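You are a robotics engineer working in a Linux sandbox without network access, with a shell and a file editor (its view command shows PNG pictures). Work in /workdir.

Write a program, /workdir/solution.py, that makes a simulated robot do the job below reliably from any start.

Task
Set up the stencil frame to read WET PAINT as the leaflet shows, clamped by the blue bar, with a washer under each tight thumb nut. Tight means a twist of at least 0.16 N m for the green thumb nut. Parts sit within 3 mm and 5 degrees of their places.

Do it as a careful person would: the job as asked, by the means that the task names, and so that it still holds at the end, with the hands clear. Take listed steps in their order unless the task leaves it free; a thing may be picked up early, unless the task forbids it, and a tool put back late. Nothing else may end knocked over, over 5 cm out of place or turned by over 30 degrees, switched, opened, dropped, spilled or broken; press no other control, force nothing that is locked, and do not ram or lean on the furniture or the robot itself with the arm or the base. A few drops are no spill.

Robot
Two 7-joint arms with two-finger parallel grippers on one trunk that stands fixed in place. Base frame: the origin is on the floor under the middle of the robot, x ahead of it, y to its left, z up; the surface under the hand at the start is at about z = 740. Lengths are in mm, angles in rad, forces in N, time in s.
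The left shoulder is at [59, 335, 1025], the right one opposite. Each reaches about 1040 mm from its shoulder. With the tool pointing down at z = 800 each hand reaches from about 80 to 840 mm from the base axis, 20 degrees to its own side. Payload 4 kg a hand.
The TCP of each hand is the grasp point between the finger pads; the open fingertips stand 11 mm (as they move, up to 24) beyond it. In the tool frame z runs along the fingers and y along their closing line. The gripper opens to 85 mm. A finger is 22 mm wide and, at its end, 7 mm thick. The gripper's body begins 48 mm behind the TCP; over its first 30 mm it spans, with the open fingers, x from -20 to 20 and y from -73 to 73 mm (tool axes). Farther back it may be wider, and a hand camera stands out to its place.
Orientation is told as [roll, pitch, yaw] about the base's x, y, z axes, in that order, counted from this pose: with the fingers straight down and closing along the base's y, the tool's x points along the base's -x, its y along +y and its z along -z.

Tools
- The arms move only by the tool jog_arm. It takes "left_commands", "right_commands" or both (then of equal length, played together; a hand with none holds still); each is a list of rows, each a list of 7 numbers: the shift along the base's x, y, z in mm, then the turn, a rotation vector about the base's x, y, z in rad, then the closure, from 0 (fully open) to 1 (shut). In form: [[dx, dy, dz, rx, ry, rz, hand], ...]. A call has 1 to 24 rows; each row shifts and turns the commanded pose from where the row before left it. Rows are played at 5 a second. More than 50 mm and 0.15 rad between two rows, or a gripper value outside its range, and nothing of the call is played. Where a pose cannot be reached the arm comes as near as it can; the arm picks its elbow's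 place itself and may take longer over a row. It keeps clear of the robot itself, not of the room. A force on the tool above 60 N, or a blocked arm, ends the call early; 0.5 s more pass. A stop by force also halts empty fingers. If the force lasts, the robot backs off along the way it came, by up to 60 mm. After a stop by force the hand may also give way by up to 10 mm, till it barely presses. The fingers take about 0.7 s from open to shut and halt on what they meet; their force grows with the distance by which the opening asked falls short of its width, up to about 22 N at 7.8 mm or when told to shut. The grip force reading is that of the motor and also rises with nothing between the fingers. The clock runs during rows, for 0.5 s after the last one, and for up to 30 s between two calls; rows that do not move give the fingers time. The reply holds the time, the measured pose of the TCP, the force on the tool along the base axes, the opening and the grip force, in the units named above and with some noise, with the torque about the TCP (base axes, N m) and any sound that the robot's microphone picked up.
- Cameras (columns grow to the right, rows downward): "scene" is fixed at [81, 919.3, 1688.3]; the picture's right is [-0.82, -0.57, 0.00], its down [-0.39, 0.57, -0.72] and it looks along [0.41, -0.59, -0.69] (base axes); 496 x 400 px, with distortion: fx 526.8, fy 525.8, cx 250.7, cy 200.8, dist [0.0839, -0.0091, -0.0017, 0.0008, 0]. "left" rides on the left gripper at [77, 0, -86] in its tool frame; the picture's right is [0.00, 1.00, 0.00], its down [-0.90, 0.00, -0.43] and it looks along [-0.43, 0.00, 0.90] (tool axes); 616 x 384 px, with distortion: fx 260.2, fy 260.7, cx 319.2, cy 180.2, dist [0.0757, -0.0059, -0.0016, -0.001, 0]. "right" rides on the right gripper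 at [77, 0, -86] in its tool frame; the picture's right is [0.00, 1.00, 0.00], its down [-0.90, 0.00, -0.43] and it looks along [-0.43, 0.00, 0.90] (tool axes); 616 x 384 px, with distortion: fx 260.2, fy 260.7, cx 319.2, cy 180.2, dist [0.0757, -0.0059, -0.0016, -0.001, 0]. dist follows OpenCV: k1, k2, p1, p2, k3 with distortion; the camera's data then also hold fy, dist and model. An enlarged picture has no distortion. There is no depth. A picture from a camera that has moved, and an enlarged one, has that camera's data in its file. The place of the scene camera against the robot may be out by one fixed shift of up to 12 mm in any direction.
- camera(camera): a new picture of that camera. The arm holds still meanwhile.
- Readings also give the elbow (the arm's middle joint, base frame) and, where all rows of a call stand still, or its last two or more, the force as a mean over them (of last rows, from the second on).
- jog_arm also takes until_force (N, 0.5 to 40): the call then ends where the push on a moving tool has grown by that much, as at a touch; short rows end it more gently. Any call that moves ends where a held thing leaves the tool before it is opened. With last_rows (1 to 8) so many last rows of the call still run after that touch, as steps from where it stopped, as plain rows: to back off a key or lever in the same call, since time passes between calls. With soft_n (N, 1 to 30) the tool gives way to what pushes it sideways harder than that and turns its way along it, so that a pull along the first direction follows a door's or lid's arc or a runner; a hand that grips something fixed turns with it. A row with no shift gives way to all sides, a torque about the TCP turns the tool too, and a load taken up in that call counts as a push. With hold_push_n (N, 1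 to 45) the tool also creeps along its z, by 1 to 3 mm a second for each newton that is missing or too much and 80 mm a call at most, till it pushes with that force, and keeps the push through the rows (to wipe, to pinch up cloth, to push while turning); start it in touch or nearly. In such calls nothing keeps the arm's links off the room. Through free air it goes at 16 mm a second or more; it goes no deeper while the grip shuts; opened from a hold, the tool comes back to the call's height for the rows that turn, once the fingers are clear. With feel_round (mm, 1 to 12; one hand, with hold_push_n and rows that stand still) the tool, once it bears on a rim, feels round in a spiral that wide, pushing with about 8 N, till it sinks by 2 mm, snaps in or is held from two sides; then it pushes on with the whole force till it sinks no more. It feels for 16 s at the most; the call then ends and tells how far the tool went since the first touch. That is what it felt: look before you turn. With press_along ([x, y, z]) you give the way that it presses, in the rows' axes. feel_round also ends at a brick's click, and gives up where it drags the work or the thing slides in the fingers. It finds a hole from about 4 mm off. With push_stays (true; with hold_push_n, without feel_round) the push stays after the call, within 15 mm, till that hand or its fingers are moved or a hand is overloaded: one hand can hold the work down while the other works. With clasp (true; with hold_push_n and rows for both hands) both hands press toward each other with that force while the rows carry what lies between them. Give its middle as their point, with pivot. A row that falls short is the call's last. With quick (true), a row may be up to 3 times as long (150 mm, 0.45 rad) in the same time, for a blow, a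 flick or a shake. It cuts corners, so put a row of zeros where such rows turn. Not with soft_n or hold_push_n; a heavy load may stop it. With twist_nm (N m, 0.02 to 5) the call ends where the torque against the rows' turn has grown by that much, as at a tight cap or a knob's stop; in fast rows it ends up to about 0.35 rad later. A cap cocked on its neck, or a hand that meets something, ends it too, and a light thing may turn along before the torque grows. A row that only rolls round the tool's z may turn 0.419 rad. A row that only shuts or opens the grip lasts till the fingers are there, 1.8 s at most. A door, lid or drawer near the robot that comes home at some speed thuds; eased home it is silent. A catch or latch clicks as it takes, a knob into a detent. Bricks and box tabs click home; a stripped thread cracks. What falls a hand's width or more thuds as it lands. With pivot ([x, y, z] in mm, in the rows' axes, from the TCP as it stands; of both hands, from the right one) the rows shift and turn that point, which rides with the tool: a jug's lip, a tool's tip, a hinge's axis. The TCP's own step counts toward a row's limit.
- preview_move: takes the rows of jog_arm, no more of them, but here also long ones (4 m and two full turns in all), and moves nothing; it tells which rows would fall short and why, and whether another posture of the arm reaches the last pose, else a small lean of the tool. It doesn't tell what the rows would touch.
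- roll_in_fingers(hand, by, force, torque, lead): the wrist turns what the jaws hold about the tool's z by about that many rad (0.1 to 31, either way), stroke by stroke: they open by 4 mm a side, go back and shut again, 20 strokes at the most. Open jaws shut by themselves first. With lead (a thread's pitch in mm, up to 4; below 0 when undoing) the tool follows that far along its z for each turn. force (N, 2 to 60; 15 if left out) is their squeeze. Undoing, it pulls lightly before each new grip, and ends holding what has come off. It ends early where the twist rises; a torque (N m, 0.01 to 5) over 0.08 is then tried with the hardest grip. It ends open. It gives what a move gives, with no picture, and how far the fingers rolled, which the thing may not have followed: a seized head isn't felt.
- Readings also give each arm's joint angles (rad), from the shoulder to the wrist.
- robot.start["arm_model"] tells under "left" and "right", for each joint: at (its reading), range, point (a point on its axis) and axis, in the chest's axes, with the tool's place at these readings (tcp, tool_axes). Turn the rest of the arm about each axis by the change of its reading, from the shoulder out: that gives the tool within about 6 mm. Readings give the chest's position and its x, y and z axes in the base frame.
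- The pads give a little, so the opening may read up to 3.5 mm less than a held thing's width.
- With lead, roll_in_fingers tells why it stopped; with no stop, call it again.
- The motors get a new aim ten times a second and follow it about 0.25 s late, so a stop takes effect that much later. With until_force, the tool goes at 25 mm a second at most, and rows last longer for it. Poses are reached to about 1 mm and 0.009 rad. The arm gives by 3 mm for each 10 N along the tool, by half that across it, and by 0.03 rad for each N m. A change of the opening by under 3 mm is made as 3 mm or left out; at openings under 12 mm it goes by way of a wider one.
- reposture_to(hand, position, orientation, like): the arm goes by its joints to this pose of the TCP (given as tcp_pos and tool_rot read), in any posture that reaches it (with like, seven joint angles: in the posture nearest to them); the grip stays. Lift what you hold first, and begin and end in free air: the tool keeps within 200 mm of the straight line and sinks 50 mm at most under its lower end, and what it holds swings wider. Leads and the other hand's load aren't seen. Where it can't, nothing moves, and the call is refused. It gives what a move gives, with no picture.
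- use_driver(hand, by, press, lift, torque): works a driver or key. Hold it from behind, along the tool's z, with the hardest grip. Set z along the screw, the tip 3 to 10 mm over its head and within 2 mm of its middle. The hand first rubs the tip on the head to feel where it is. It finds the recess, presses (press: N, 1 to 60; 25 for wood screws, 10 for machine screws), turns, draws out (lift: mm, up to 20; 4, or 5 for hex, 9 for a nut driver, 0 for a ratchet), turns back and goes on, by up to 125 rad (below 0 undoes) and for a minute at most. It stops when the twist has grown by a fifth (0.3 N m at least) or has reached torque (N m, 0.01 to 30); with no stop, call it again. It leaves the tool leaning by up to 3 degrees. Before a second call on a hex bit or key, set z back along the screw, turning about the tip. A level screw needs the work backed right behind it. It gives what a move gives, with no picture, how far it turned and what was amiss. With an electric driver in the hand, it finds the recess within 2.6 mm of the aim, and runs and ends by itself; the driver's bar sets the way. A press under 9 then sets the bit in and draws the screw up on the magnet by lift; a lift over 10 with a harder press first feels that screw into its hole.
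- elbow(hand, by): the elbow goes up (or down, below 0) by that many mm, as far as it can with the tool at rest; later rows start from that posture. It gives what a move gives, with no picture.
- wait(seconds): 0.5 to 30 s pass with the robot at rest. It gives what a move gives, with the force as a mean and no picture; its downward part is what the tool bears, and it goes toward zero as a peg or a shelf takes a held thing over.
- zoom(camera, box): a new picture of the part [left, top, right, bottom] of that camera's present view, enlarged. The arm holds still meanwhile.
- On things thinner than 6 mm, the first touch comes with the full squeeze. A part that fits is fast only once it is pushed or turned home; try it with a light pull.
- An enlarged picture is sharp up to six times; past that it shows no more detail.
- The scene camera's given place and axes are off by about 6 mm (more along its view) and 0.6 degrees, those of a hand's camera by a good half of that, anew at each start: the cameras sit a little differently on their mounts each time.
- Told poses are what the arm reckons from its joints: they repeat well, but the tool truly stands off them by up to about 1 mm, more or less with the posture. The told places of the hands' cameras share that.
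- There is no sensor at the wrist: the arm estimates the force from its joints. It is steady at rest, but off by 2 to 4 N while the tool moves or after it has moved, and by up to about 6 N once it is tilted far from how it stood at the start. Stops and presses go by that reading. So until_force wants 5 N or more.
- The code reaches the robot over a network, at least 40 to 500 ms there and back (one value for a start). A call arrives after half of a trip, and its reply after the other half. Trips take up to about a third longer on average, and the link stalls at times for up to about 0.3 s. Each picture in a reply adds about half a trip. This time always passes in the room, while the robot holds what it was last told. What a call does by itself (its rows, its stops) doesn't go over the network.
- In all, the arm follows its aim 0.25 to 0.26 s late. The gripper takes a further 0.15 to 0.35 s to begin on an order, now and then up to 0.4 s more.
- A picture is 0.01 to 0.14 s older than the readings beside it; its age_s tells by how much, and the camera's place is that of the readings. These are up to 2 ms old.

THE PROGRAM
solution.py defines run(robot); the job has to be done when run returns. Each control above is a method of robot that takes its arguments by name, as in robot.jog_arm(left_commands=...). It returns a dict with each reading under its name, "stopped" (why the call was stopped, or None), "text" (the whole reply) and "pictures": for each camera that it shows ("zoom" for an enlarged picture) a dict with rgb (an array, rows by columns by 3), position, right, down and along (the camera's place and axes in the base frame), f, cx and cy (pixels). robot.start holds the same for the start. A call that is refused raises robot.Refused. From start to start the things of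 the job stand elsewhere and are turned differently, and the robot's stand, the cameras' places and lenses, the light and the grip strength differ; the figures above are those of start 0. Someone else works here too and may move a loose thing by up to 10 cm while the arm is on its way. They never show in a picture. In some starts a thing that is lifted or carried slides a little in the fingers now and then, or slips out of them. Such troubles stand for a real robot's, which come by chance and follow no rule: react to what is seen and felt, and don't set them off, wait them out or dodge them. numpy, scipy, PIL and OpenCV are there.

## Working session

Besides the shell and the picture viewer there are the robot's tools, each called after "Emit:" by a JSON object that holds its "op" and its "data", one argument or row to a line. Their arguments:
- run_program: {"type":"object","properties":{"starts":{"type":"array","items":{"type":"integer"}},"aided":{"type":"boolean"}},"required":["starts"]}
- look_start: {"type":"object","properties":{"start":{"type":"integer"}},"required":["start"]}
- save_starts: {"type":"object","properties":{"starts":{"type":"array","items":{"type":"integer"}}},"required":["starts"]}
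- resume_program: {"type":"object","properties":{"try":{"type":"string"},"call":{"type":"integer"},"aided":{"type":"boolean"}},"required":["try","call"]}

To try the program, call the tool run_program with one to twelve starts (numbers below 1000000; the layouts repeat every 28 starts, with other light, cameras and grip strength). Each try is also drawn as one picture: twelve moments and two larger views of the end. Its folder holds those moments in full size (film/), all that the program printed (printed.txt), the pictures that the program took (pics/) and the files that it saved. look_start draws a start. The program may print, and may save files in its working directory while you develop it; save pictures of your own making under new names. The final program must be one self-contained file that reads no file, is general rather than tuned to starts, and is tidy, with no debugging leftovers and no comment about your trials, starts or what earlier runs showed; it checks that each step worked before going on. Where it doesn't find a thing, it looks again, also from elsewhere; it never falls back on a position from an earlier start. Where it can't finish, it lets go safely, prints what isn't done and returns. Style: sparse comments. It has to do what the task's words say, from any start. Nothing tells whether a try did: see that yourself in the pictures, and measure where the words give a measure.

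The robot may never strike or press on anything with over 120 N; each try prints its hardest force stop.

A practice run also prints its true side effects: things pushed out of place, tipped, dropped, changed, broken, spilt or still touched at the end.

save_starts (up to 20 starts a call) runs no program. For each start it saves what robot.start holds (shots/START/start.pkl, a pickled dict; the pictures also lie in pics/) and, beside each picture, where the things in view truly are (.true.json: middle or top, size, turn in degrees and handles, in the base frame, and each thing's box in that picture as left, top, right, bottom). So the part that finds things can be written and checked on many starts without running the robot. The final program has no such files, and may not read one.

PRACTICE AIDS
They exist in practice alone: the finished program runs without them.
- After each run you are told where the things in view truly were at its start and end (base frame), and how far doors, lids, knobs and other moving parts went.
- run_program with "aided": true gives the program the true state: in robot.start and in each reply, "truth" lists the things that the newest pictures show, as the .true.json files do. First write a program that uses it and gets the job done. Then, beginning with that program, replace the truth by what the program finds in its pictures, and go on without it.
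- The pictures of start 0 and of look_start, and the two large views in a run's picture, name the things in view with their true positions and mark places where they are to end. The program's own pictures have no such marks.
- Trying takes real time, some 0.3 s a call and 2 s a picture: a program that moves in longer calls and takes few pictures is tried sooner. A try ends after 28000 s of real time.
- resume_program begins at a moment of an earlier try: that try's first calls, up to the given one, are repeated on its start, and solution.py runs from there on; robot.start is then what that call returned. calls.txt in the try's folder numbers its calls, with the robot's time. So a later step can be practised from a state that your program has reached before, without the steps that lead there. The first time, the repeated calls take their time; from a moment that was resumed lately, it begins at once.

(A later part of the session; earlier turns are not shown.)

```bash
cd /workdir && cat src/d_hand.py src/y_debug.py
```

```text
# ---------------------------------------------------------------- arms

class Hand:
    def __init__(self, robot, name):
        self.robot, self.name = robot, name
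        self.side = 1 if name == "left" else -1
        self.mount, self.tint, self.calibrated = np.eye(4), np.ones(3), False
        self.frame = self.view = None  # the stencil frame's pose as this hand reckons it, and its last picture
        self.part = self.grip = self.held_width = None
        self.opening, self.bias = 0.0, np.zeros(3)  # bias: the tool's place by the camera's data, less its told place
        self.read(robot.start)
        joints = np.array(robot.start["arm_model"][name]["point"])
        self.shoulder = joints[1] + robot.start["chest position"]
        self.span = norm(joints[3] - joints[1]) + norm(joints[5] - joints[3])
        self.wrist = norm(joints[5] - robot.start["arm_model"][name]["tcp"])

    def read(self, reply):
        self.T = np.eye(4)
        self.T[:3, :3] = Rotation.from_euler("xyz", reply[self.name + "_tool_rot"]).as_matrix()
        self.T[:3, 3] = reply[self.name + "_tcp_pos"] + self.bias
        self.T = self.T @ DOWN
        self.width = reply[self.name + "_gripper_width"]
        self.force = norm(reply[self.name + "_contact_force"])
        self.roll = PI - reply[self.name + "_joint angles"][6]
        return reply["stopped"]

    def angles(self, T):
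        """Yaw, on the branch that the wrist can take; lean; and how far the wrist is rolled from its stop."""
        yaw, lean = yaw_and_lean(T @ DOWN)
        heading = bearing(apply(T, (0, 0, -self.wrist)) - self.shoulder)
        roll = self.side * (yaw - heading) % (2 * PI)
        if T is self.T:
            roll += 2 * PI * np.round((self.roll - roll) / (2 * PI))
        return heading + self.side * roll, lean, roll

    def reaches(self, T, spare=14.0):
        stretch = norm(apply(T, (0, 0, -self.wrist)) - self.shoulder)
        return 280 < stretch < self.span - spare and 0.3 < self.angles(T)[2] < 2 * PI - 0.45

    def upright(self, place, roll, lean=(0, 0, 0)):
        return tool(place, bearing(np.array(place) - self.shoulder) + self.side * roll, lean)

    def path(self, start, goal, step=40.0, turn=0.14):
        (yaw0, lean0, _), (yaw1, lean1, _) = self.angles(start), self.angles(goal)
        shift = goal[:3, 3] - start[:3, 3]
        count = int(max(norm(shift) / step, np.hypot(yaw1 - yaw0, norm(lean0) + norm(lean1)) / turn
                        if abs(yaw1 - yaw0) > turn else np.hypot(yaw1 - yaw0, norm(lean1 - lean0)) / turn)) + 1
        way = []
        for s in np.linspace(0, 1, count + 1):
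            yaw, first, last = yaw0 + s * (yaw1 - yaw0), lean0, lean1
            if self.part:  # the lean turns along, which keeps the part level
                first, last = apply(pose(yaw=yaw - yaw0), lean0), apply(pose(yaw=yaw - yaw1), lean1)
            way.append(tool(start[:3, 3] + s * shift, yaw, first + s * (last - first)))
        return way

    def load(self):
        """Points on the outside of the held part, in the tool frame."""
        boxes = self.part.shape.boxes if self.part else []
        return np.vstack([np.zeros((0, 3))] + [apply(self.grip, box_points(box)) for box in boxes])

    def slipped(self):
        return self.width < 0.5 * self.held_width

    def jog(self, steps, **options):
        """Play steps of six numbers; True if they ended at a touch that was asked for."""
        rows = [[*map(float, step), float(1 - self.opening / 85)] for step in steps]
        for first in range(0, len(rows), 24):
            stop = self.read(self.robot.jog_arm(**{self.name + "_commands": rows[first:first + 24]}, **options))
            log_jog(self, stop)
            if self.part:
                self.part.T = self.T @ self.grip
                if self.slipped():
                    raise Trouble("the %s has left the fingers" % self.part.name)
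            if stop and "as much as was asked" in stop:
                return True
            if stop and "left the tool" not in stop:
                raise Trouble(stop)
            if stop:
                break
        return False

    def move(self, goal, step=40.0, turn=0.14, **options):
        for _ in range(3):
            way = self.path(self.T, goal, step, turn)
            steps = [np.r_[b[:3, 3] - a[:3, 3], untwist(b @ inv(a))[3:]] for a, b in zip(way, way[1:])]
            if self.jog(steps + [np.zeros(6)], **options):
                return True
            miss = untwist(inv(goal) @ self.T)
            if norm(miss[:3]) < 4 and norm(miss[3:]) < 0.03:
                return False
            if self.force > 14:
                self.rise(15)
                raise Trouble("the %s hand has met something" % self.name)
        raise Trouble("the %s arm can't reach the pose" % self.name)

    def settle(self, goal, points=((0, 0, 0),), within=0.4, tries=8):
        """Work against the joints' dead band till the given tool points stand where the goal has them."""
        for _ in range(tries):
            miss = apply(goal, points) - apply(self.T, points)
            if norm(miss[:, :2], axis=1).max() < within and abs(miss[:, 2]).max() < 3 * within:
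                return
            turn = untwist(goal @ inv(self.T))[3:]
            lever = apply(self.T, points).mean(0) - self.T[:3, 3]
            gain = 0.55 if abs(miss).max() < 2.5 else 0.85
            self.jog([gain * np.r_[miss.mean(0) - np.cross(turn, lever), turn]])
            if self.force > 14:
                raise Trouble("the %s hand has met something" % self.name)
            within *= 1.07

    def rise(self, by):
        self.jog([np.r_[0, 0, by / 3, 0, 0, 0]] * 3)

    def open(self, width):
        self.part, self.opening = None, width
        self.jog([np.zeros(6)])

    def let_go(self):
        """Lower what is held till it touches something, and open."""
        self.part = None
        self.jog([np.r_[0, 0, -12.0, 0, 0, 0]] * 24, until_force=7)
        self.open(45.0)

    def look(self):
        self.view = View(self.robot.camera(camera=self.name)["pictures"][self.name], self)
        self.bias = self.bias + 0.6 * (self.view.tool - self.T)[:3, 3]
        self.T = self.view.tool
        return self.view

    def zoom(self, middle, radius):
        """Enlarge the part of the last view round this point."""
        pixels, size = self.view.project(middle + radius * grid([-1, 1], [-1, 1], [0])), self.view.size
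        half = size / 2 * np.clip((np.ptp(pixels, axis=0) / size).max(), 1 / 6, 1)
        centre = np.clip(self.view.project(middle), half, size - half)
        box = [int(round(v)) for v in np.r_[centre - half, centre + half]]
        return View(self.robot.zoom(camera=self.name, box=box)["pictures"]["zoom"], self)


import pickle, time
_N = [0]
def show(T):
    x = untwist(T)
    return "(%.1f %.1f %.1f | %.2f %.2f %.2f)" % (*x[:3], *np.degrees(yaw_and_lean(T)[1][:2]), np.degrees(yaw_of(T)))
def note(tag, hand, views, items, solids, T):
    _N[0] += 1
    print("  #%d %s %s %s %s" % (_N[0], tag, hand.name[0] if hand else "", " ".join("%s q%.2f s%.2f" % (s.name, f.quality, f.seen) for s, f in items), show(T)), flush=True)
    ims = []
    for view in views:
        im = view.picture["rgb"].copy()
        for shape, f in items:
            home = view.T
            view.T = home @ f.mount
            for e in shape.edges:
                P = view.outline(e, f.T)[0]
                for x, y in view.project(P[view.shows(P, solids)]):
                    im[int(round(y)), int(round(x))] = (255, 0, 0)
            view.T = home
        ims.append(im[:384])
    cv2.imwrite("n%03d.jpg" % _N[0], np.hstack(ims)[..., ::-1], [cv2.IMWRITE_JPEG_QUALITY, 92])
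    pickle.dump(([(v.picture, v.T, v.tool, v.tint, v.fingers) for v in views], [(s.name, f.T) for s, f in items], solids), open("n%03d.pkl" % _N[0], "wb"))
def log(*a):
    print(*a, flush=True)

def dump(job):
    hands = [{k: v for k, v in vars(h).items() if k not in ("robot", "view", "part")} for h in job.hands]
    parts = [(p.shape.name, p.T, p.key, p.rest) for p in job.parts]
    pickle.dump((hands, parts, vars(job.leaflets), [(c.view.picture, c.view.T, c.view.tint, c.paper, c.shown) for c in job.charts]), open("state.pkl", "wb"))


def log_jog(hand, stop):
    if hand.part and (hand.slipped() or (stop and "as much as was asked" not in stop) or abs(hand.width - hand.held_width) > 0.7):
        at = hand.T @ hand.grip
        print("HELD", hand.part.name, "width", hand.width, "of", hand.held_width, "at", np.round(at[:3, 3], 1), "before", np.round(hand.part.T[:3, 3], 1), stop, flush=True)
    elif stop and "as much as was asked" not in stop:
        print("STOP", stop, flush=True)
def log_trouble(trouble):
    print("TROUBLE", type(trouble).__name__, trouble, flush=True)
    if not isinstance(trouble, Trouble):
        import traceback; traceback.print_exc()
```

```bash
cd /workdir && cat src/e_bench.py
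```

```text
# ---------------------------------------------------------------- knowing the bench

CRUISE = BENCH + STUD_TOP + 9
ALL_YAWS = np.radians(np.arange(0, 360, 5.0))
FLAT = [3, 3, 0.4, 0.004, 0.004, 0.08]
FALLEN = [4, 4, 6, 0.12, 0.12, 0.1]
NEEDED = [*TEXT, "bar", "washer", "washer", "nut", "nut"]


class Part:
    def __init__(self, shape, T, key=None, rest=None):
        self.shape, self.T, self.rest = shape, T, rest
        self.key = shape.name if key is None else key
        self.name = name_of(self.key)
        self.seat = None  # its pose in the frame, once it is there

    def solids(self):
        own = [(self.T, box) for box in self.shape.boxes]
        return own if self.rest is None or self.seat is not None else own + [(self.rest, box) for box in REST.boxes]

    def fallen(self):
        """Whether it lies on top of something else."""
        return self.rest is None and (self.T[2, 3] > BENCH + 3 or tilt_of(self.T) > 0.06)


def name_of(key):
    return key if len(key) > 1 else "%s stencil" % (key.strip() or "blank")


def fit_lying(shape, view, T, frame, solids, reaches):
    """Fit a part that lies flat on the bench or, failing that, has fallen onto something."""
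    def trial(start, spread, reaches):
        found = fit(shape, [view], start, spread, reaches, solids)
        in_frame = box_gap(apply(found.T, box_points(shape.boxes[0])), frame, ((-203, -43, -20), (203, 43, 6))).min() < 0
        return found._replace(quality=0.0) if in_frame or found.T[2, 3] < BENCH - 3 else found

    best = trial(T, [8, 3, 0.4, 0.004, 0.002, 0.03] if shape is BAR else FLAT, reaches)
    sight, enough = view.T[:3, 3] - T[:3, 3], max(best.quality + 0.1, 0.7)
    for height in (6, 14, 26) if best.quality < 0.8 and shape is not REST else ():
        spread = [8, 4, 6, 0.15, 0.04, 0.03] if shape is BAR else FALLEN
        found = trial(shifted(T, sight * height / sight[2]), spread, (7, 5, *reaches))
        if found.quality > enough:
            best, enough = found, found.quality
    return best


class Bench:
    """Where the frame, the parts and the leaflets are, and how the hands get about among them."""

    def __init__(self, robot):
        self.robot = robot
        self.hands = [Hand(robot, "left"), Hand(robot, "right")]
        self.parts, self.lost, self.charts, self.leaflets = [], [], [], None

    def other(self, hand):
        return self.hands[hand is self.hands[0]]

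    def solids(self, but=None):
        return [solid for part in self.parts if part is not but for solid in part.solids()]

    def seated_solids(self, *shapes):
        return [solid for shape in shapes or (STENCIL, BAR, WASHER, NUT) for part in self.seated(shape) for solid in part.solids()]

    def obstacles(self, but=None):
        return self.solids(but) + [(self.hands[0].frame, box) for box in FRAME.boxes]

    def loose(self, key):
        return [part for part in self.parts if part.key == key and part.seat is None]

    def seated(self, shape):
        return [part for part in self.parts if part.shape is shape and part.seat is not None]

    def lose(self, part):
        """Strike a part off till it has been seen again."""
        part.seat = None
        self.parts.remove(part)
        self.lost.append(part)

    # -------- getting about

    def headroom(self, hand, T):
        """The gap between the leaflets and the hand with its load."""
        points = np.vstack([hand_points(hand.opening), hand.load()])
        return self.leaflets.gap(apply(T, points)) if self.leaflets else np.inf

    def park(self, hand):
        home = hand.upright((330, 430 * hand.side, 1040), PI / 2)
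        if apart(hand.T, home) > 20:
            self.fly(hand, home)

    def travel(self, hand, goal):
        self.park(self.other(hand))
        self.fly(hand, goal)

    def fly(self, hand, goal):
        """Go above everything on the bench, backing off from the leaflets where the straight way is tight."""
        points = np.vstack([finger_points(max(hand.opening, hand.width)), hand.load()])
        long_load = bool(hand.part and hand.part.shape is BAR)
        lifts = [max(0, CRUISE + 12 * long_load - apply(T, points)[:, 2].min()) for T in (hand.T, goal)]
        if lifts[0] > 2:
            hand.move(raised(hand.T, lifts[0]), step=20)
        stops = [raised(goal, lifts[1])]
        gaps = [self.headroom(hand, T) for T in hand.path(hand.T, stops[0])]
        if min(gaps) < min(20, gaps[0] - 1, gaps[-1] - 1):
            limit = self.leaflets.front.min() - 115
            stops = [shifted(T, (min(0, limit - T[0, 3]), 0, 0)) for T in (hand.T, stops[0])] + stops
        for stop in stops + [goal]:
            if norm(untwist(inv(stop) @ hand.T) * [1, 1, 1, 100, 100, 100]) > 3:
                hand.move(stop, *((25, 0.08) if long_load else ()))

    def vantage(self, place, aim, hands=None, spin=None, across=(0, 0, 0), room=20):
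        """A hand, and a pose for it that has the place at the given point of its tool frame.
        Given across, the line of sight is to be oblique, and square to that direction."""
        options, body = [], hand_points(0)
        leans = [(0, 0), *product((0.2, 0.4, 0.6), (0, -0.8, 0.8))]
        for hand, roll, (lean, veer) in product(hands or self.hands, np.arange(0.5, 5.8, 0.2), leans):
            axis = apply(pose(yaw=bearing(place - hand.shoulder) + veer), (0, -1, 0))
            T = hand.upright(place, roll, lean * axis) @ pose(-np.array(aim))
            headroom = self.leaflets.gap(apply(T, body))
            if headroom > room and hand.reaches(T, 25) and hand.reaches(raised(T, 50), 20):
                cost = 4 * lean + abs(veer) + apart(T, hand.T) / 150 + abs(roll - (hand.roll if spin is None else spin))
                sight = (T @ CAMERA)[:3, 3] - place
                cost += max(0, 30 - headroom) / 5 + abs(sight @ across) / 3 + max(0, 52 - abs(np.cross(sight, across)[2])) / 4
                options.append((cost, hand, T))
        if not options:
            raise Trouble("no pose reaches that place")
        return min(options, key=lambda option: option[0])[1:]

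    # -------- the frame

    def frame_edges(self, with_pins=True):
        filled = [round(part.seat[0, 3] / PITCH) + 4 for part in self.seated(STENCIL)]
        return frame_shape([slot for slot in range(len(TEXT)) if slot not in filled], with_pins)

    def frame_moved(self, hand, T):
        """Take up a new measure of the frame for both hands and for all that sits in it."""
        shift = T @ inv(hand.frame)
        for each in self.hands:
            each.frame = pose((*apply(shift, each.frame[:3, 3])[:2], BENCH), yaw_of(shift @ each.frame))
        for part in self.parts:
            if part.seat is not None:
                part.T = T @ part.seat

    def see_frame(self, hand, views, load=(), lengthwise=True):
        """The frame's pose in close views of it; without lengthwise, its place along its length is kept."""
        shape, solids, best = self.frame_edges(), self.seated_solids() + list(load), None
        below = pose(apply(inv(hand.frame), hand.T[:3, 3]) * (1, 0, 0))
        for shift in (0, -4, 4) if lengthwise else (0,):
            found = fit(shape, views, hand.frame @ pose((shift, 0, 0)), [3 if lengthwise else 0.01, 3, 0.6, 0.005, 0.005, 0.015],
                        (5, 3, 2, 1.2, 1), solids, below)
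            if best is None or found.quality > best.quality + 0.03:
                best = found
        note("frame", hand, views, [(shape, best)], solids, inv(hand.frame) @ best.T)
        if best.quality < 0.6:
            raise FrameLost("the frame isn't where it was")
        self.frame_moved(hand, best.T)
        return best.T

    def find_frame(self, hand):
        """Search for the frame from one high place after another."""
        shape = self.frame_edges(with_pins=False)
        known = next((each.frame for each in (hand, self.other(hand)) if each.frame is not None), None)
        places = [(440, 100 * hand.side), (560, 100 * hand.side), (440, 330 * hand.side), (440, -80 * hand.side), (330, 0)]
        yaws = np.radians(np.arange(0, 360, 2.0))
        if known is not None:
            places.insert(0, (min(known[0, 3] - 70, 540), hand.side * max(hand.side * known[1, 3], -110)))
            yaws = yaw_of(known) + np.radians(np.arange(-60, 60, 2.0))
        hand.opening = 0.0
        for x, y in places:
            self.travel(hand, hand.upright((x, y, 1010), 0.5))
            view = hand.look()
            if not hand.calibrated:
                colour = np.median(view.picture["rgb"][:200, 100:520].reshape(-1, 3), axis=0)
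                hand.tint = view.tint = colour / colour.mean()
            for _, T in search(shape, view, (x + 80, y, BENCH), 330, 4.0, yaws)[:2]:
                found = fit(shape, [view], T, [8, 8, 0.5 if hand.calibrated else 6, 0.005, 0.005, 0.03], (10, 7, 4, 2.5, 2))
                note("find frame", hand, [view], [(shape, found)], (), found.T)
                if found.quality > 0.75 and found.seen > 0.3:
                    return found.T
        raise Trouble("the stencil frame is nowhere to be seen")

    def calibrate(self, hand):
        """Find how the camera sits on the hand, from views of the frame with the wrist rolled."""
        frame = self.find_frame(hand)
        spots = apply(frame, [(u, 0, 0) for u in (-150, 150)])
        spot = spots[norm(spots - hand.shoulder, axis=1).argmin()]
        views = [hand.view]
        for roll in (0.6, 2.2, 3.8, 5.4):
            self.travel(hand, hand.upright((*spot[:2], 890), roll))
            views.append(hand.look())
        frame[2, 3] = BENCH
        found = fit(FRAME, views, frame, [8, 8, 0.3, 0.005, 0.005, 0.03, 5, 5, 5, 0.01, 0.01, 0.01],
                    (14, 10, 7, 4, 2.5, 1.5, 1, 1))
        note("calibrate", hand, views, [(FRAME, found)], (), found.mount)
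        if found.quality < 0.75:
            raise Trouble("the %s camera can't be checked against the frame" % hand.name)
        hand.mount, hand.calibrated = found.mount, True
        hand.frame = pose((*found.T[:2, 3], BENCH), yaw_of(found.T))

    # -------- the parts

    def examine(self, hand, shape, place, radius, solids, yaws=ALL_YAWS):
        """The part of this shape near the place in the hand's last view, or None.
        A stencil whose letter can't be read comes with a question mark."""
        view, first = hand.view, REST if shape is WASHER else shape
        for score, T in search(first, view, place, radius, 1.5, [0.0] if shape is NUT else yaws, solids)[:1]:
            if score < 0.25:
                continue
            close = view
            if shape is not STENCIL or norm(view.T[:3, 3] - T[:3, 3]) > 240:
                close = hand.zoom(T[:3, 3] + 8 * UP, 55 if shape is STENCIL else 35)
            if shape is WASHER:
                turns = yaw_of(T) + grid([0, PI / 2], ALL_YAWS[:5] / 2 - 0.09).sum(1)
                T = (search(REST, close, T[:3, 3], 5, 0.8, turns) or [(0, T)])[0][1]
            found = fit_lying(first, close, T, hand.frame, solids, (4, 2.5, 1.5, 1))
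            note("examine %.2f" % score, hand, [close], [(first, found)], solids, found.T)
            if found.quality < 0.6 or found.seen < 0.45:
                continue
            if shape is STENCIL:
                return Part(shape, found.T, read_letter(close, found.T, solids) or "?")
            if shape is NUT:
                return Part(shape, found.T)
            for _, T in search(WASHER, close, found.T[:3, 3] + 16 * UP, 9, 0.5, [yaw_of(found.T)])[:1]:
                washer = fit(WASHER, [close], T, [2, 2, 0.4, 0.004, 0.004, 0.001], (1.5, 1, 0.7))
                if washer.quality > 0.75:
                    return Part(WASHER, washer.T, rest=found.T)
        return None

    def examine_bar(self, hand, place, radius):
        view = hand.view
        for _, T in search(BAR, view, place, radius, 4.0, np.radians(np.arange(0, 180, 1.5)))[:1]:
            for _, T in search(BAR, view, T[:3, 3], 30, 2.0, yaw_of(T) + np.radians(np.arange(-2, 2.1, 0.5)))[:1]:
                found = fit_lying(BAR, view, T, hand.frame, (), (8, 5, 3, 2))
                note("bar", None, [view], [(BAR, found)], (), found.T)
                ends = apply(found.T, [(u, 0, 12) for u in (-178, -214, 178, 214)])
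                shown = view.shows(ends).reshape(2, 2).all(1)
                blue = view.sample("blue", view.project(ends)[None]).reshape(2, 2)[shown]
                if found.quality > 0.76 and found.seen > 0.6 and shown.any() and (blue[:, 0] > blue[:, 1] + 0.3).all():
                    return Part(BAR, found.T)
        return None

    def missing(self):
        keys = [part.key for part in self.parts]
        return [key for key in set(NEEDED) if keys.count(key) < NEEDED.count(key)]

    def record(self, part):
        letters = [key for key in self.missing() if len(key) == 1]
        if part.shape is STENCIL and (part.key == "?" or part.fallen()) and len(letters) == 1:
            part = Part(STENCIL, part.T, letters[0])
        on_stud = any(box_gap(part.T[:3, 3], self.hands[0].frame, stud) < 1 for stud in FRAME.boxes[2:])
        if part.key != "?" and not on_stud:
            self.parts = [known for known in self.parts if known.seat is not None or known.shape is not part.shape
                          or apart(known.T, part.T) > 20] + [part]

    def scan(self, hand):
        """Take a wide view and record the parts in it that aren't known yet."""
        chart = Chart(hand.look(), hand.frame)
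        for shape, colour, size in ((STENCIL, "yellow", 36), (WASHER, "wood", 28), (NUT, "green", 24)):
            for place in chart.patches(colour, size, self.solids()):
                if (norm(place - hand.frame[:3, 3]) < 560
                        and not any(box_gap(place + 2 * UP, *solid) < 5 for solid in self.solids())):
                    part = self.examine(hand, shape, place, 30, self.seated_solids(shape))
                    if part:
                        self.record(part)
        if "bar" in self.missing():
            part = self.examine_bar(hand, np.r_[hand.T[:2, 3], BENCH], 300)
            if part:
                self.record(part)
        return chart

    def survey(self, hand, offset=0.0):
        """Scan the hand's side of the bench, and map the leaflets."""
        far, near = (560, -0.3), (380, 0.0)
        for (x, lean), y in ((far, 380), (near, 380), (near, 100), (far, 100)) if hand.side > 0 else ((far, -230), (near, -230)):
            self.travel(hand, hand.upright((x - abs(offset) / 2, y + offset, 1030), 0.4 + abs(offset) / 200, (0, lean, 0)))
            self.charts.append(self.scan(hand))
            self.leaflets = Leaflets(self.charts)

    def hunt(self, key, last=None):
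        """Look for a part, first round the pose in which it last was, then all over the bench."""
        for spin in (None, 1.0, 4.2) if last is not None else ():
            height, across = (270, last[:3, 0]) if key == "bar" else (200, np.zeros(3))
            hand, T = self.vantage(np.r_[last[:2, 3], BENCH], (15, 0, height), spin=spin, across=across)
            hand.opening = 0.0
            self.travel(hand, T)
            self.scan(hand)
            if key not in self.missing():
                return
        for offset, hand in product((80, -80), self.hands):
            self.survey(hand, offset)
            if key not in self.missing():
                return
        raise Trouble("the %s is nowhere to be seen" % name_of(key))
```

```bash
cd /workdir && cat src/f_job.py | head -c 29000
```

```text
# ---------------------------------------------------------------- doing the job

# pinch: the gripped point; beyond: how far the fingertips pass it; floor: the least height of their corners;
# holes: the points that have to meet their pins; entry: their height over the bench when they first meet them.
Handling = namedtuple("Handling", "width opening pinch beyond floor holes entry")
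HANDLING = {
    "stencil": Handling(2.0, 14.0, (0, LIP_V, 10), 5.5, 4.5, [(-10, PIN_V, 0), (10, PIN_V, 0), (0, LIP_V, 0)], PIN_TOP),
    "bar": Handling(15.0, 27.0, (0, 0, 8), 3.5, 4.0, [(-STUD_U, 0, 0), (STUD_U, 0, 0)], STUD_TOP),
    "washer": Handling(20.0, 31.0, (0, 0, 1), 4.5, -8.0, [(0, 0, 0)], STUD_TOP),
    "nut": Handling(25.6, 38.0, (0, 0, 11), 7.0, 3.0, [(0, 0, 0)], STUD_TOP),
}
BAR_TOP, NUT_START = FRAME_TOP + 14, STUD_TOP - 10
NUT_SEAT = BAR_TOP + 2
NUT_WAIT = NUT_SEAT + 1  # a nut that bears alone levers the bar's other end up
SNUG, TIGHT, FIRM = 0.1, 0.24, 0.36
TRIES = 10
Plan = namedtuple("Plan", "cost hand grasp grip")


@lru_cache(maxsize=None)
def grasps(name):
    """Tool poses in the part's axes: cost, the pose to close at, and the pose that the pads then give."""
    how = HANDLING[name]
    yaws = {"washer": grid([-PI / 2, PI / 2], [0, -0.25, 0.25]), "nut": grid(np.arange(12) * PI / 6, [0])}
    shifts = {"stencil": (0, -6, 6), "bar": (0, -15, 15)}.get(name, (0,))
    sides = (0, -3.5, 3.5) if name in ("stencil", "bar") else (0,)
    swings = (0, -0.1, 0.1) if name == "bar" else (0, -0.1, 0.1, -0.2, 0.2, -0.35, 0.35, -0.5, 0.5)
    cants = (0, -0.07, 0.07, -0.14, 0.14) if name == "stencil" else (0,)
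    tips = grid([-11, 11], [-how.opening / 2 - 5, how.opening / 2 + 5], [tip_reach(how.opening)])
    back = DOWN @ pose((0, 0, how.beyond - tip_reach(how.width)))
    options = []
    for (yaw, skew), shift, side, swing, cant in product(yaws.get(name, grid([0, PI], [0])), shifts, sides, swings, cants):
        pinch = pose(np.add(how.pinch, (shift, 0, 0)), yaw + skew)
        grasp, square = pinch @ pose((0, side, 0), lean=(cant, swing, 0)) @ back, pinch @ pose(lean=(0, swing, 0)) @ back
        lift = max(0, how.floor - apply(grasp, tips)[:, 2].min())
        cost = 60 * abs(swing) + 250 * abs(cant) + 40 * abs(skew) + 1.5 * abs(shift) + 3.5 * abs(side)
        options.append((cost, raised(grasp, lift), raised(square, lift)))
    return sorted(options, key=lambda option: option[0])


def turned(seat, shape):
    """The poses in the frame that are as good as this one."""
    count = {"stencil": 1, "bar": 2}.get(shape.name, 12)
    return [seat @ pose(yaw=2 * PI * k / count) for k in range(count)]


def cheapest(options):
    return min(options, key=lambda option: option[0], default=None)


class Job(Bench):
    def __init__(self, robot):
        super().__init__(robot)
        self.steps = [(letter, pose((PITCH * (slot - 4), 0, FRAME_TOP))) for slot, letter in enumerate(TEXT)]
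        self.steps.append(("bar", pose((0, STUD_V, FRAME_TOP + 2))))
        self.steps += [(key, pose((u, STUD_V, z))) for key, z in (("washer", BAR_TOP), ("nut", NUT_START))
                       for u in (-STUD_U, STUD_U)]
        self.setbacks, self.frame_lost, self.dice = 0, False, np.random.default_rng(0)
        self.failures = (Trouble, robot.Refused, ValueError)

    def open_steps(self, count=None):
        taken = [(part.key, part.seat) for part in self.parts if part.seat is not None]
        return [(key, seat) for key, seat in self.steps[:count] if not any(key == k and apart(seat, s) < 1 for k, s in taken)]

    # -------- choosing how to take a part

    def whim(self):
        """A cost that varies the choices after a setback."""
        return self.dice.uniform(0, 10 * max(0, self.setbacks - 1))

    def seat_for(self, hand, shape, grip, seat):
        """The cost and the pose of the best way to bring a part to its seat with this grip, or None."""
        options = []
        for option in turned(seat, shape):
            T = hand.frame @ option @ inv(grip)
            if tilt_of(T @ DOWN) < 0.3 and hand.reaches(T, 20) and hand.reaches(raised(T, 45), 20):
                # The camera should be over free pins, over the frame when at a stud, and away from the other hand.
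                toward = (inv(hand.frame) @ T)[0, 0]
                cost = {"stencil": -4 * toward, "bar": -10 * hand.side * T[1, 0]}.get(
                    shape.name, 30 + 30 * toward * np.sign(seat[0, 3]))
                options.append((cost + abs(hand.angles(T)[2] - PI), option))
        return cheapest(options)

    def plan(self, part, seat):
        """The best way to grip the part where it lies, or None."""
        how, best = HANDLING[part.shape.name], None
        body, fingers = hand_points(how.opening), finger_points(how.opening)
        near = [solid for solid in self.obstacles(part) if box_gap(apply(part.T, how.pinch), *solid) < 60]
        for base, grasp, square in grasps(part.shape.name):
            if best and base > best.cost + 10:
                break
            T = part.T @ grasp
            hands = [hand for hand in self.hands if hand.reaches(T) and hand.reaches(raised(T, 50))]
            headroom = self.leaflets.gap(apply(T, body)) if hands else 0
            if headroom < 5:
                continue
            room = min([box_gap(apply(T, fingers), *solid).min() for solid in near], default=9)
            if room < 1 and part.shape is not WASHER and not part.fallen():
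                continue
            base += max(0, 20 - headroom) + 7 * max(0, 4 - room)
            for hand in hands:
                direct = self.seat_for(hand, part.shape, inv(square), seat)
                cost = base + (direct[0] if direct else 120) + apart(hand.T, T) / 100 + self.whim()
                if (direct or part.shape is not WASHER) and (best is None or cost < best.cost):
                    best = Plan(cost, hand, grasp, inv(square))
        return best

    # -------- taking

    def confirm(self, hand, part):
        """Look at the part from just above it; a part that has gone is struck off."""
        view, solids = hand.look(), self.seated_solids(part.shape)
        if part.shape is BAR or part.fallen():
            spread = [0.01, 3, 2 if part.fallen() else 0.6, 0.004, 0.004, 0.01] if part.shape is BAR else FALLEN
            found = fit(part.shape, [view], part.T, spread, (6, 4, 2, 1.5), solids)
            note("confirm", hand, [view], [(part.shape, found)], solids, found.T)
            now = Part(part.shape, found.T, part.key) if found.quality > 0.6 else None
        else:
            guess = part.rest if part.shape is WASHER else part.T
            yaws = yaw_of(guess) + np.radians(np.arange(-12, 13, 3))
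            now = self.examine(hand, part.shape, np.r_[guess[:2, 3], BENCH], 9, solids, yaws)
        if now is None or now.key not in (part.key, "?"):
            self.lose(part)
            raise Trouble("the %s isn't where it was" % part.name)
        if part.shape is NUT:
            now.T = now.T @ pose(yaw=yaw_of(inv(now.T) @ part.T))
        part.T, part.rest = now.T, now.rest

    def pick(self, part, plan):
        hand, how = plan.hand, HANDLING[part.shape.name]
        hand.opening = how.opening
        self.travel(hand, raised(part.T @ plan.grasp, 45))
        self.confirm(hand, part)
        goal = part.T @ plan.grasp
        hand.move(raised(goal, 18))
        hand.settle(raised(goal, 18), [(0, 0, 20)], within=0.7, tries=3)
        if hand.move(goal, step=6, until_force=8) and hand.T[2, 3] > goal[2, 3] + 2.5:
            self.lose(part)
            raise Trouble("the fingers came down on something beside the %s" % part.name)
        hand.open(0.0)
        log("  pick", show(inv(goal) @ hand.T), hand.width)
        if not 0.5 * how.width < hand.width < how.width + 2.5:
            hand.open(how.opening)
            self.lose(part)
            raise Trouble("the fingers missed the %s" % part.name)
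        off = apply(inv(hand.T) @ part.T, how.pinch) - apply(plan.grip, how.pinch)
        grip = shifted(plan.grip, off * (1, 0, 1))  # along their closing line the pads centre the part
        hand.part, hand.grip, hand.held_width = part, grip, hand.width
        hand.rise(12)

    def way_out(self, part, seat, limit):
        """The slide over the bench that best brings the part to where it can be gripped, if it costs under the limit."""
        if limit < 10 or part.shape is WASHER or part.fallen():
            return None
        rim = apply(part.T, box_points(part.shape.boxes[0], 12))
        rim = rim[rim[:, 2] > part.T[2, 3] + 1]
        near = [solid for solid in self.obstacles(part) if box_gap(rim, *solid).min() < 210]
        options = []
        for length, angle in product((15, *range(30, 200, 20)), np.radians(np.arange(0, 360, 15))):
            shift = length * np.array([np.cos(angle), np.sin(angle), 0])
            swept = np.vstack([rim + s * shift for s in np.linspace(15 / length, 1, length // 10)])
            room = min([box_gap(swept, *solid).min() for solid in near], default=9)
            options.append((length / 2 + 15 * max(0, 8 - room) + 10 * max(0, -self.leaflets.gap(swept)) + self.whim(), shift))
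        best, home = (limit, None), part.T
        for cost, shift in sorted(options, key=lambda option: option[0]):
            if cost < best[0]:
                part.T = shifted(home, 0.85 * shift)
                plan = self.plan(part, seat)
                if plan and cost + plan.cost < best[0]:
                    best = cost + plan.cost, shift
        part.T = home
        return best[1]

    def drag(self, part, shift):
        """Slide a part under the shut fingertips."""
        top = (0, 0, part.shape.boxes[0][1][2])
        middle = apply(part.T, top)
        hand, T = self.vantage(middle, (0, 0, tip_reach(0)), room=6)
        log("DRAG", shift, hand.name, show(T @ DOWN))
        hand.opening = 0.0
        self.travel(hand, raised(T, 55))
        self.confirm(hand, part)
        T = shifted(T, apply(part.T, top) - middle)
        T = raised(T, middle[2] - apply(T, finger_points(0))[:, 2].min())
        self.lose(part)
        if not hand.move(raised(T, 7), step=15, until_force=8) and hand.jog([np.r_[0, 0, -1.0, 0, 0, 0]] * 14, until_force=6):
            log("  touch", hand.T[2, 3] - T[2, 3], hand.force)
            count = int(norm(shift) / 6)
            hand.jog([np.r_[shift / count, 0, 0, 0]] * count)
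            part.T = shifted(part.T, shift)
        hand.rise(30)

    # -------- measuring what is held

    def see_grip(self, hand, views, solids=()):
        """Measure how the part sits in the fingers."""
        shape, best = hand.part.shape, None
        pads = inv(hand.grip) @ pose((0, 0, 18))
        reaches = {"bar": (10, 7, 4, 2.5, 1.5, 1), "stencil": (5, 3, 2, 1.2, 1)}.get(shape.name, (3, 2, 1.2, 0.8, 0.6))
        for x, z, swing in ((0, 0, 0), (-4, 0, 0), (4, 0, 0), (0, 5, 0), (0, 0, -0.25), (0, 0, 0.25), (-9, 0, 0), (9, 0, 0)):
            start = hand.T @ hand.grip @ pads @ pose((x, 0, z), lean=(0, swing * (0.15 if shape is BAR else 1), 0)) @ inv(pads)
            found = fit(shape, views, start, [4, 0.03 if shape is STENCIL else 0.5, 1.5, 0.002, 0.1, 0.01], reaches, solids, pads)
            if best is None or found.quality > best.quality + 0.03:
                best = found
            if best.quality > 0.85:
                break
        note("grip", hand, views, [(shape, best)], solids, inv(pads) @ inv(hand.grip) @ inv(hand.T) @ best.T @ pads)
        if best.quality < 0.55:
            raise Trouble("the %s doesn't sit well in the fingers" % hand.part.name)
        hand.grip = inv(hand.T) @ best.T

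    def measure(self, hand):
        """The frame's pose, with the grip measured in the same pictures."""
        part, views = hand.part, [hand.look()]
        load = [(hand.T @ hand.grip, np.array(box) + [[-2], [2]]) for box in part.shape.boxes]
        frame = self.see_frame(hand, views, load, lengthwise=part.shape is not BAR)
        if part.shape is BAR:  # the other hand sees one end; its views are shifted to agree on the frame
            helper = self.other(hand)
            ends = self.see_stud(helper)
            agree = frame @ inv(self.see_frame(helper, ends, load))
            for view in ends:
                view.T, view.fingers = agree @ view.T, [(agree @ T, box) for T, box in view.fingers]
            views += ends
        elif part.shape is not STENCIL:
            views = [hand.zoom(apply(hand.T @ hand.grip, (0, 0, 8 * (part.shape is NUT))), 19)]
        self.see_grip(hand, views, self.seated_solids(STENCIL) if part.shape is STENCIL else [])
        return frame

    def near_stud(self, hand):
        studs = apply(hand.frame, [(u, STUD_V, STUD_TOP) for u in (-STUD_U, STUD_U)])
        return studs[(hand.side * studs[:, 1]).argmax()]

    def watch_stud(self, hand):
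        hand.opening = 0.0
        self.fly(hand, self.vantage(self.near_stud(hand), (22, 0, 80), [hand], across=hand.frame[:3, 0])[1])

    def see_stud(self, hand):
        return [hand.look(), hand.zoom(self.near_stud(hand), 38)]

    # -------- checking a seat

    def hover(self, shape, seat):
        """Bring a hand over a seat as if to grip the part in it; returns the hand and the seat as it is turned."""
        grip = inv(grasps(shape.name)[0][2])
        options = []
        for hand in self.hands:
            option = self.seat_for(hand, shape, grip, seat)
            if option:
                T = raised(hand.frame @ option[1] @ inv(grip), 32)
                options.append((option[0] + apart(hand.T, T) / 40 + norm(T[:3, 3] - hand.shoulder) / 20, hand, T, option[1]))
        if not options:
            raise Trouble("no hand reaches the %s's seat" % shape.name)
        _, hand, T, seat = cheapest(options)
        hand.opening = HANDLING[shape.name].opening
        self.travel(hand, T)
        return hand, seat

    def see_seated(self, hand, part, seat):
        """The pose in the frame of a part that is in or near its seat, or None."""
        shape = part.shape
        views = self.see_stud(hand) if shape is BAR else [hand.look()]
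        frame = self.see_frame(hand, views, [(hand.frame @ seat, box) for box in shape.boxes])
        solids = [solid for other in self.seated(shape) if other is not part for solid in other.solids()]
        about, starts = np.eye(4), [seat]
        if shape is STENCIL:  # one that has missed its pins lies on them, sloping down to its lip
            about, spread = pose((0, LIP_V, 0)), [1.5, 0.7, 0.2, 0.06, 0.004, 0.03]
            starts.append(seat @ about @ pose(lean=(0.1, 0, 0)) @ inv(about))
            solids += [(frame @ seat @ pose((u, PIN_V, 0)), ((-2.5, -2.5, 0), (2.5, 2.5, 8))) for u in (-10, 10)]
        else:
            spread = {"bar": [1, 1, 0.6, 0.004, 0.002, 0.004], "washer": [1.5, 1.5, 0.2, 0.01, 0.01, 0.001],
                      "nut": [0.1, 0.1, 3, 0.01, 0.01, 0.001]}[shape.name]
            solids += [(frame, box) for box in FRAME.boxes[2:]]
            if shape is not BAR:
                views = [hand.zoom(apply(frame @ seat, (0, 0, 8 * (shape is NUT))), 22)]
            if shape is NUT:
                starts += [raised(seat, z - seat[2, 3]) for z in (NUT_SEAT, NUT_START)]
        found = max((fit(shape, views, frame @ start, spread, (3, 2, 1.5, 1), solids, about) for start in starts),
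                    key=lambda option: option.quality)
        note("seated", hand, views, [(shape, found)], solids, inv(seat) @ inv(frame) @ found.T)
        return inv(frame) @ found.T if found.quality > 0.6 else None

    def sits(self, hand, part, seat):
        """Look whether the part is in its seat; of the bar, the end near the hand."""
        at, holes = self.see_seated(hand, part, seat), HANDLING[part.shape.name].holes
        if at is None:
            return False
        miss = apply(at, holes) - apply(seat, holes)
        if part.shape is BAR:
            miss = miss[[norm(apply(hand.frame @ seat, holes) - hand.T[:3, 3], axis=1).argmin()]]
        log("  sits", np.round(miss, 2).tolist())
        return abs(miss[:, :2]).max() < 2.7 and miss[:, 2].max() < (5 if part.shape is BAR else 3.5)

    def check(self, part, seat, hand=None):
        """Look at the seat, with the given hand from where it stands; a part that is in it is recorded as seated."""
        if part.shape is BAR:
            for each in self.hands:
                self.watch_stud(each)
        elif hand is None:
            hand, seat = self.hover(part.shape, seat)
        if not all(self.sits(each, part, seat) for each in (self.hands if part.shape is BAR else [hand])):
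            return False
        part.seat, part.T = seat, self.hands[0].frame @ seat
        self.parts = [known for known in self.parts if known is not part] + [part]
        return True

    # -------- putting

    def line_up(self, hand, seat, within):
        """Bring the held part to a pose in the frame, looking till it is there."""
        holes = HANDLING[hand.part.shape.name].holes
        for attempt in range(5):
            frame = self.measure(hand)
            miss = apply(inv(frame) @ hand.T @ hand.grip, holes) - apply(seat, holes)
            log("  miss", np.round(miss, 2).tolist())
            goal = frame @ seat @ inv(hand.grip)
            if tilt_of(goal @ DOWN) > 0.45 or not hand.reaches(goal, 3):
                raise Trouble("the %s has turned too far in the fingers" % hand.part.name)
            level = abs(miss[:, 2]).max() < (2.5 if hand.part.shape is BAR else 1.3)
            if level and norm(miss[:, :2], axis=1).max() < within * (1 + 0.25 * attempt):
                return goal
            if abs(miss).max() > 3:
                hand.move(goal, step=10, turn=0.04, until_force=12)
            hand.settle(goal, apply(hand.grip, holes))
            if within > 1.5:
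                return goal
        raise Trouble("the %s won't line up" % hand.part.name)

    def insert(self, hand, seat):
        part, how = hand.part, HANDLING[hand.part.shape.name]
        is_bar = part.shape is BAR
        above = raised(seat, how.entry + (6 if is_bar else 2.2) - seat[2, 3])
        # A stencil comes down a little way off its neighbour, till it is past the neighbour's lip.
        aside = sum(3 * np.sign(seat[0, 3] - other.seat[0, 3]) for other in self.seated(STENCIL)
                    if part.shape is STENCIL and apart(seat, other.seat) < 1.5 * PITCH)
        high = shifted(above, (aside, 0, 10))
        self.travel(hand, hand.frame @ raised(high, max(0, CRUISE + 12 * is_bar - BENCH - high[2, 3])) @ inv(hand.grip))
        if is_bar:
            self.watch_stud(self.other(hand))
        hand.move(raised(self.line_up(hand, high, 9), -10), step=4, until_force=7)
        for _ in range(4):
            goal = self.line_up(hand, above, 0.55)
            drop = above[2, 3] - seat[2, 3] + (-2.5 if is_bar else 0.3)
            touched = hand.jog([np.r_[0, 0, -drop / 6, 0, 0, 0]] * 6, until_force=7)
            if part.shape is STENCIL:
                if self.sits(hand, part, seat):
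                    return
            else:
                miss = apply(inv(self.measure(hand)) @ hand.T @ hand.grip, how.holes) - apply(seat, how.holes)
                log("  down", touched, np.round(miss, 2).tolist())
                if miss[:, 2].max() < (15 if is_bar else 5.5) and abs(miss[:, :2]).max() < 3.5:
                    return
            hand.rise(goal[2, 3] + 2 - hand.T[2, 3])
        raise Trouble("the %s won't go on" % part.name)

    def release(self, hand, seat):
        """Let go, and look whether the part has stayed in its seat."""
        part = hand.part
        part.T = hand.T @ hand.grip
        self.lose(part)
        hand.open(HANDLING[part.shape.name].opening)
        if part.shape is NUT:
            self.roll(hand, seat, 2 * PI * (NUT_START - NUT_WAIT))
            seat = raised(seat, NUT_WAIT - NUT_START)
        hand.rise(32)
        if not self.check(part, seat, hand):
            raise Trouble("the %s isn't in its seat" % part.name)
        self.lost.remove(part)

    def free_spot(self, part):
        """The nearest bare place beside the frame that both hands reach."""
        frame = self.hands[0].frame
        spots = np.array([spot for spot in grid(np.arange(280, 680, 15), frame[1, 3] + np.arange(-300, 300, 15), [BENCH])
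                          if all(norm(spot + (0, 0, 330) - hand.shoulder) < hand.span - 60 for hand in self.hands)])
        outline = box_points(((-202, -8, 0), (202, 8, 0)), 20) if part.shape is BAR else brim(circle(0, 0, 42, 16), 0)[:, :3]
        points = (spots[:, None] + outline @ frame[:3, :3].T).reshape(-1, 3)
        room = np.min([box_gap(points, *solid) for solid in self.obstacles(part)], axis=0).reshape(len(spots), -1).min(1)
        cost = norm(spots - part.T[:3, 3], axis=1) + 100 * np.maximum(0, 25 - room)
        return pose(spots[cost.argmin()], yaw_of(frame))

    def set_down(self, hand):
        """Lay the held part on a free place; a washer goes back on its rest."""
        part = hand.part
        place = raised(part.rest, 16) if part.shape is WASHER else self.free_spot(part)
        count = 2 if part.shape in (WASHER, BAR) else 8
        goals = [place @ pose(yaw=2 * PI * k / count) @ inv(hand.grip) for k in range(count)]
        goal = min(goals, key=lambda T: 100 * (not hand.reaches(raised(T, 50))) + abs(hand.angles(T)[2] - hand.roll) / 4
                   + 2 * abs(T[1, 1]) * (part.shape is STENCIL))
        self.travel(hand, raised(goal, 12))
        hand.move(raised(goal, -1), step=5, until_force=7)
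        self.lose(part)
        hand.open(HANDLING[part.shape.name].opening)
        hand.rise(40)

    # -------- the nuts

    def roll(self, hand, seat, by, torque=TIGHT):
        """Turn the nut between the open fingers down its stud; True if it has reached the torque."""
        stud = (hand.frame @ seat)[:2, 3]
        for _ in range(8):
            hand.settle(tool((*stud, hand.T[2, 3]), yaw_of(hand.T @ DOWN)), within=0.6, tries=4)
            reply = self.robot.roll_in_fingers(hand=hand.name, by=float(min(by, 31)), lead=1.0, torque=torque)
            stop, by = hand.read(reply), by - reply["fingers rolled"]
            log("  roll", torque, stop, reply["fingers rolled"], np.round(hand.T[:2, 3] - stud, 1), hand.width)
            if stop and "torque asked for" in stop:
                return True
            if by < 0.5:
                break
        return False

    def screw(self, nut, torque):
        """Turn a nut that is on its stud down to the torque; with none, to just short of its washer."""
        hand, seat = self.hover(NUT, nut.seat)
        at = self.see_seated(hand, nut, seat)
        if at is None:
            self.lose(nut)
            raise Trouble("the nut isn't on its stud")
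        height, end = np.clip(at[2, 3], NUT_SEAT, NUT_START), NUT_SEAT if torque else NUT_WAIT
        goal = raised(hand.frame @ seat @ grasps("nut")[0][2], height - seat[2, 3])
        hand.settle(raised(goal, 24), within=0.7, tries=4)
        if hand.move(goal, step=6, until_force=8) and hand.T[2, 3] > goal[2, 3] + 2.5:
            raise Trouble("the fingers came down on the nut")
        reached = self.roll(hand, seat, max(1, 2 * PI * (height - end + (3 if torque else 0))), torque or TIGHT)
        for _ in range(3 if torque == TIGHT else 0):  # the torque is only estimated, so go well past it
            self.roll(hand, seat, 1.2, FIRM)
        hand.rise(32)
        at = self.see_seated(hand, nut, raised(seat, end - seat[2, 3]))
        if at is None or at[2, 3] > end + 1.8 or (torque and not reached):
            raise Trouble("the nut isn't down tight")
        nut.seat = raised(seat, end - seat[2, 3])
        return True

    # -------- the steps

    def relocate_frame(self):
        hand = min(self.hands, key=lambda each: 1000 * bool(each.part) - each.side * each.frame[1, 3])
        found = self.find_frame(hand)
        for each in self.hands:
            each.frame = found
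        self.frame_moved(hand, found)
        self.frame_lost = False

    def note_slips(self):
        for hand in self.hands:
            if hand.part and hand.slipped():
                self.lose(hand.part)
                hand.part = None

    def recover(self):
        """Get back to a known bench, and to empty hands unless it is only the frame that has moved."""
        self.note_slips()
        if self.frame_lost:
            self.relocate_frame()
            if not self.lost:
                return
        for hand in self.hands:
            if hand.part:
                self.set_down(hand)
        while self.lost:
            part = self.lost[-1]
            seats = [seat for key, seat in self.open_steps()
                     if key == part.key and apart(self.hands[0].frame @ seat, part.T) < 30]
            if part.key in self.missing() and not any(self.check(part, seat) for seat in seats):
                self.hunt(part.key, part.T)
            self.lost.pop()

    def fetch(self, key, seat):
        """Take a part for the seat; returns the hand that holds it, or None if the part had to be slid first."""
        if not self.loose(key):
            self.hunt(key)
        options = [(self.plan(part, seat), part) for part in self.loose(key)]
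        goal = self.hands[0].frame @ seat
        plan, part = min(options, key=lambda o: (o[0].cost if o[0] else 400) + apart(o[1].T, goal) / 10)
        log("PLAN", part.name, show(part.T), plan and (round(plan.cost), plan.hand.name, show(plan.grasp @ DOWN)))
        shift = self.way_out(part, seat, plan.cost - 90 if plan else 400)
        if shift is not None:
            self.drag(part, shift)
            return None
        if plan is None:
            self.lose(part)
            raise Trouble("the %s is out of reach" % part.name)
        self.pick(part, plan)
        return plan.hand

    def place(self, count):
        """Work on the first open seat; True once so many seats are filled."""
        for key, seat in self.open_steps(count)[:1]:
            hand = next((each for each in self.hands if each.part), None) or self.fetch(key, seat)
            option = hand and hand.part.key == key and self.seat_for(hand, hand.part.shape, hand.grip, seat)
            if option:
                self.insert(hand, option[1])
                self.release(hand, option[1])
        return not self.open_steps(count)

    def turn_nut(self, index, torque):
        if not self.place(len(self.steps)):
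            return False
        nut = sorted(self.seated(NUT), key=lambda part: part.seat[0, 3])[index]
        return (not torque and nut.seat[2, 3] < NUT_WAIT + 0.5) or self.screw(nut, torque)

    def prepare(self, hand):
        if not hand.calibrated:
            self.calibrate(hand)
        self.survey(hand)
        return True

    def persist(self, step, *details):
        """Repeat a step till it has worked, looking again after each setback."""
        reason = "it keeps going wrong"
        for attempt in range(TRIES):
            self.setbacks = attempt
            try:
                self.recover()
                if step(*details):
                    return
            except self.failures as trouble:
                log_trouble(trouble)
                reason, self.frame_lost = trouble, self.frame_lost or isinstance(trouble, FrameLost)
        raise Trouble(reason)

    def stand_back(self):
        self.note_slips()
        for action, hand in product((self.set_down, Hand.let_go, self.park), self.hands):
            if hand.part or action == self.park:
                with suppress(*self.failures):
                    action(hand)

    def run(self):
        try:
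            for hand in self.hands:
                self.persist(self.prepare, hand)
            dump(self)
            for count in range(1, len(self.steps) + 1):
                self.persist(self.place, count)
            for index, torque in ((0, 0), (1, 0), (1, SNUG), (0, TIGHT), (1, TIGHT), (0, TIGHT)):
                self.persist(self.turn_nut, index, torque)
        except Trouble as trouble:
            left = ["placing the " + name_of(key) for key, _ in self.open_steps()] + ["tightening the nuts"]
            print("Stopped: %s. Not done: %s." % (trouble, ", ".join(left)))
        self.stand_back()


def run(robot):
    Job(robot).run()
```

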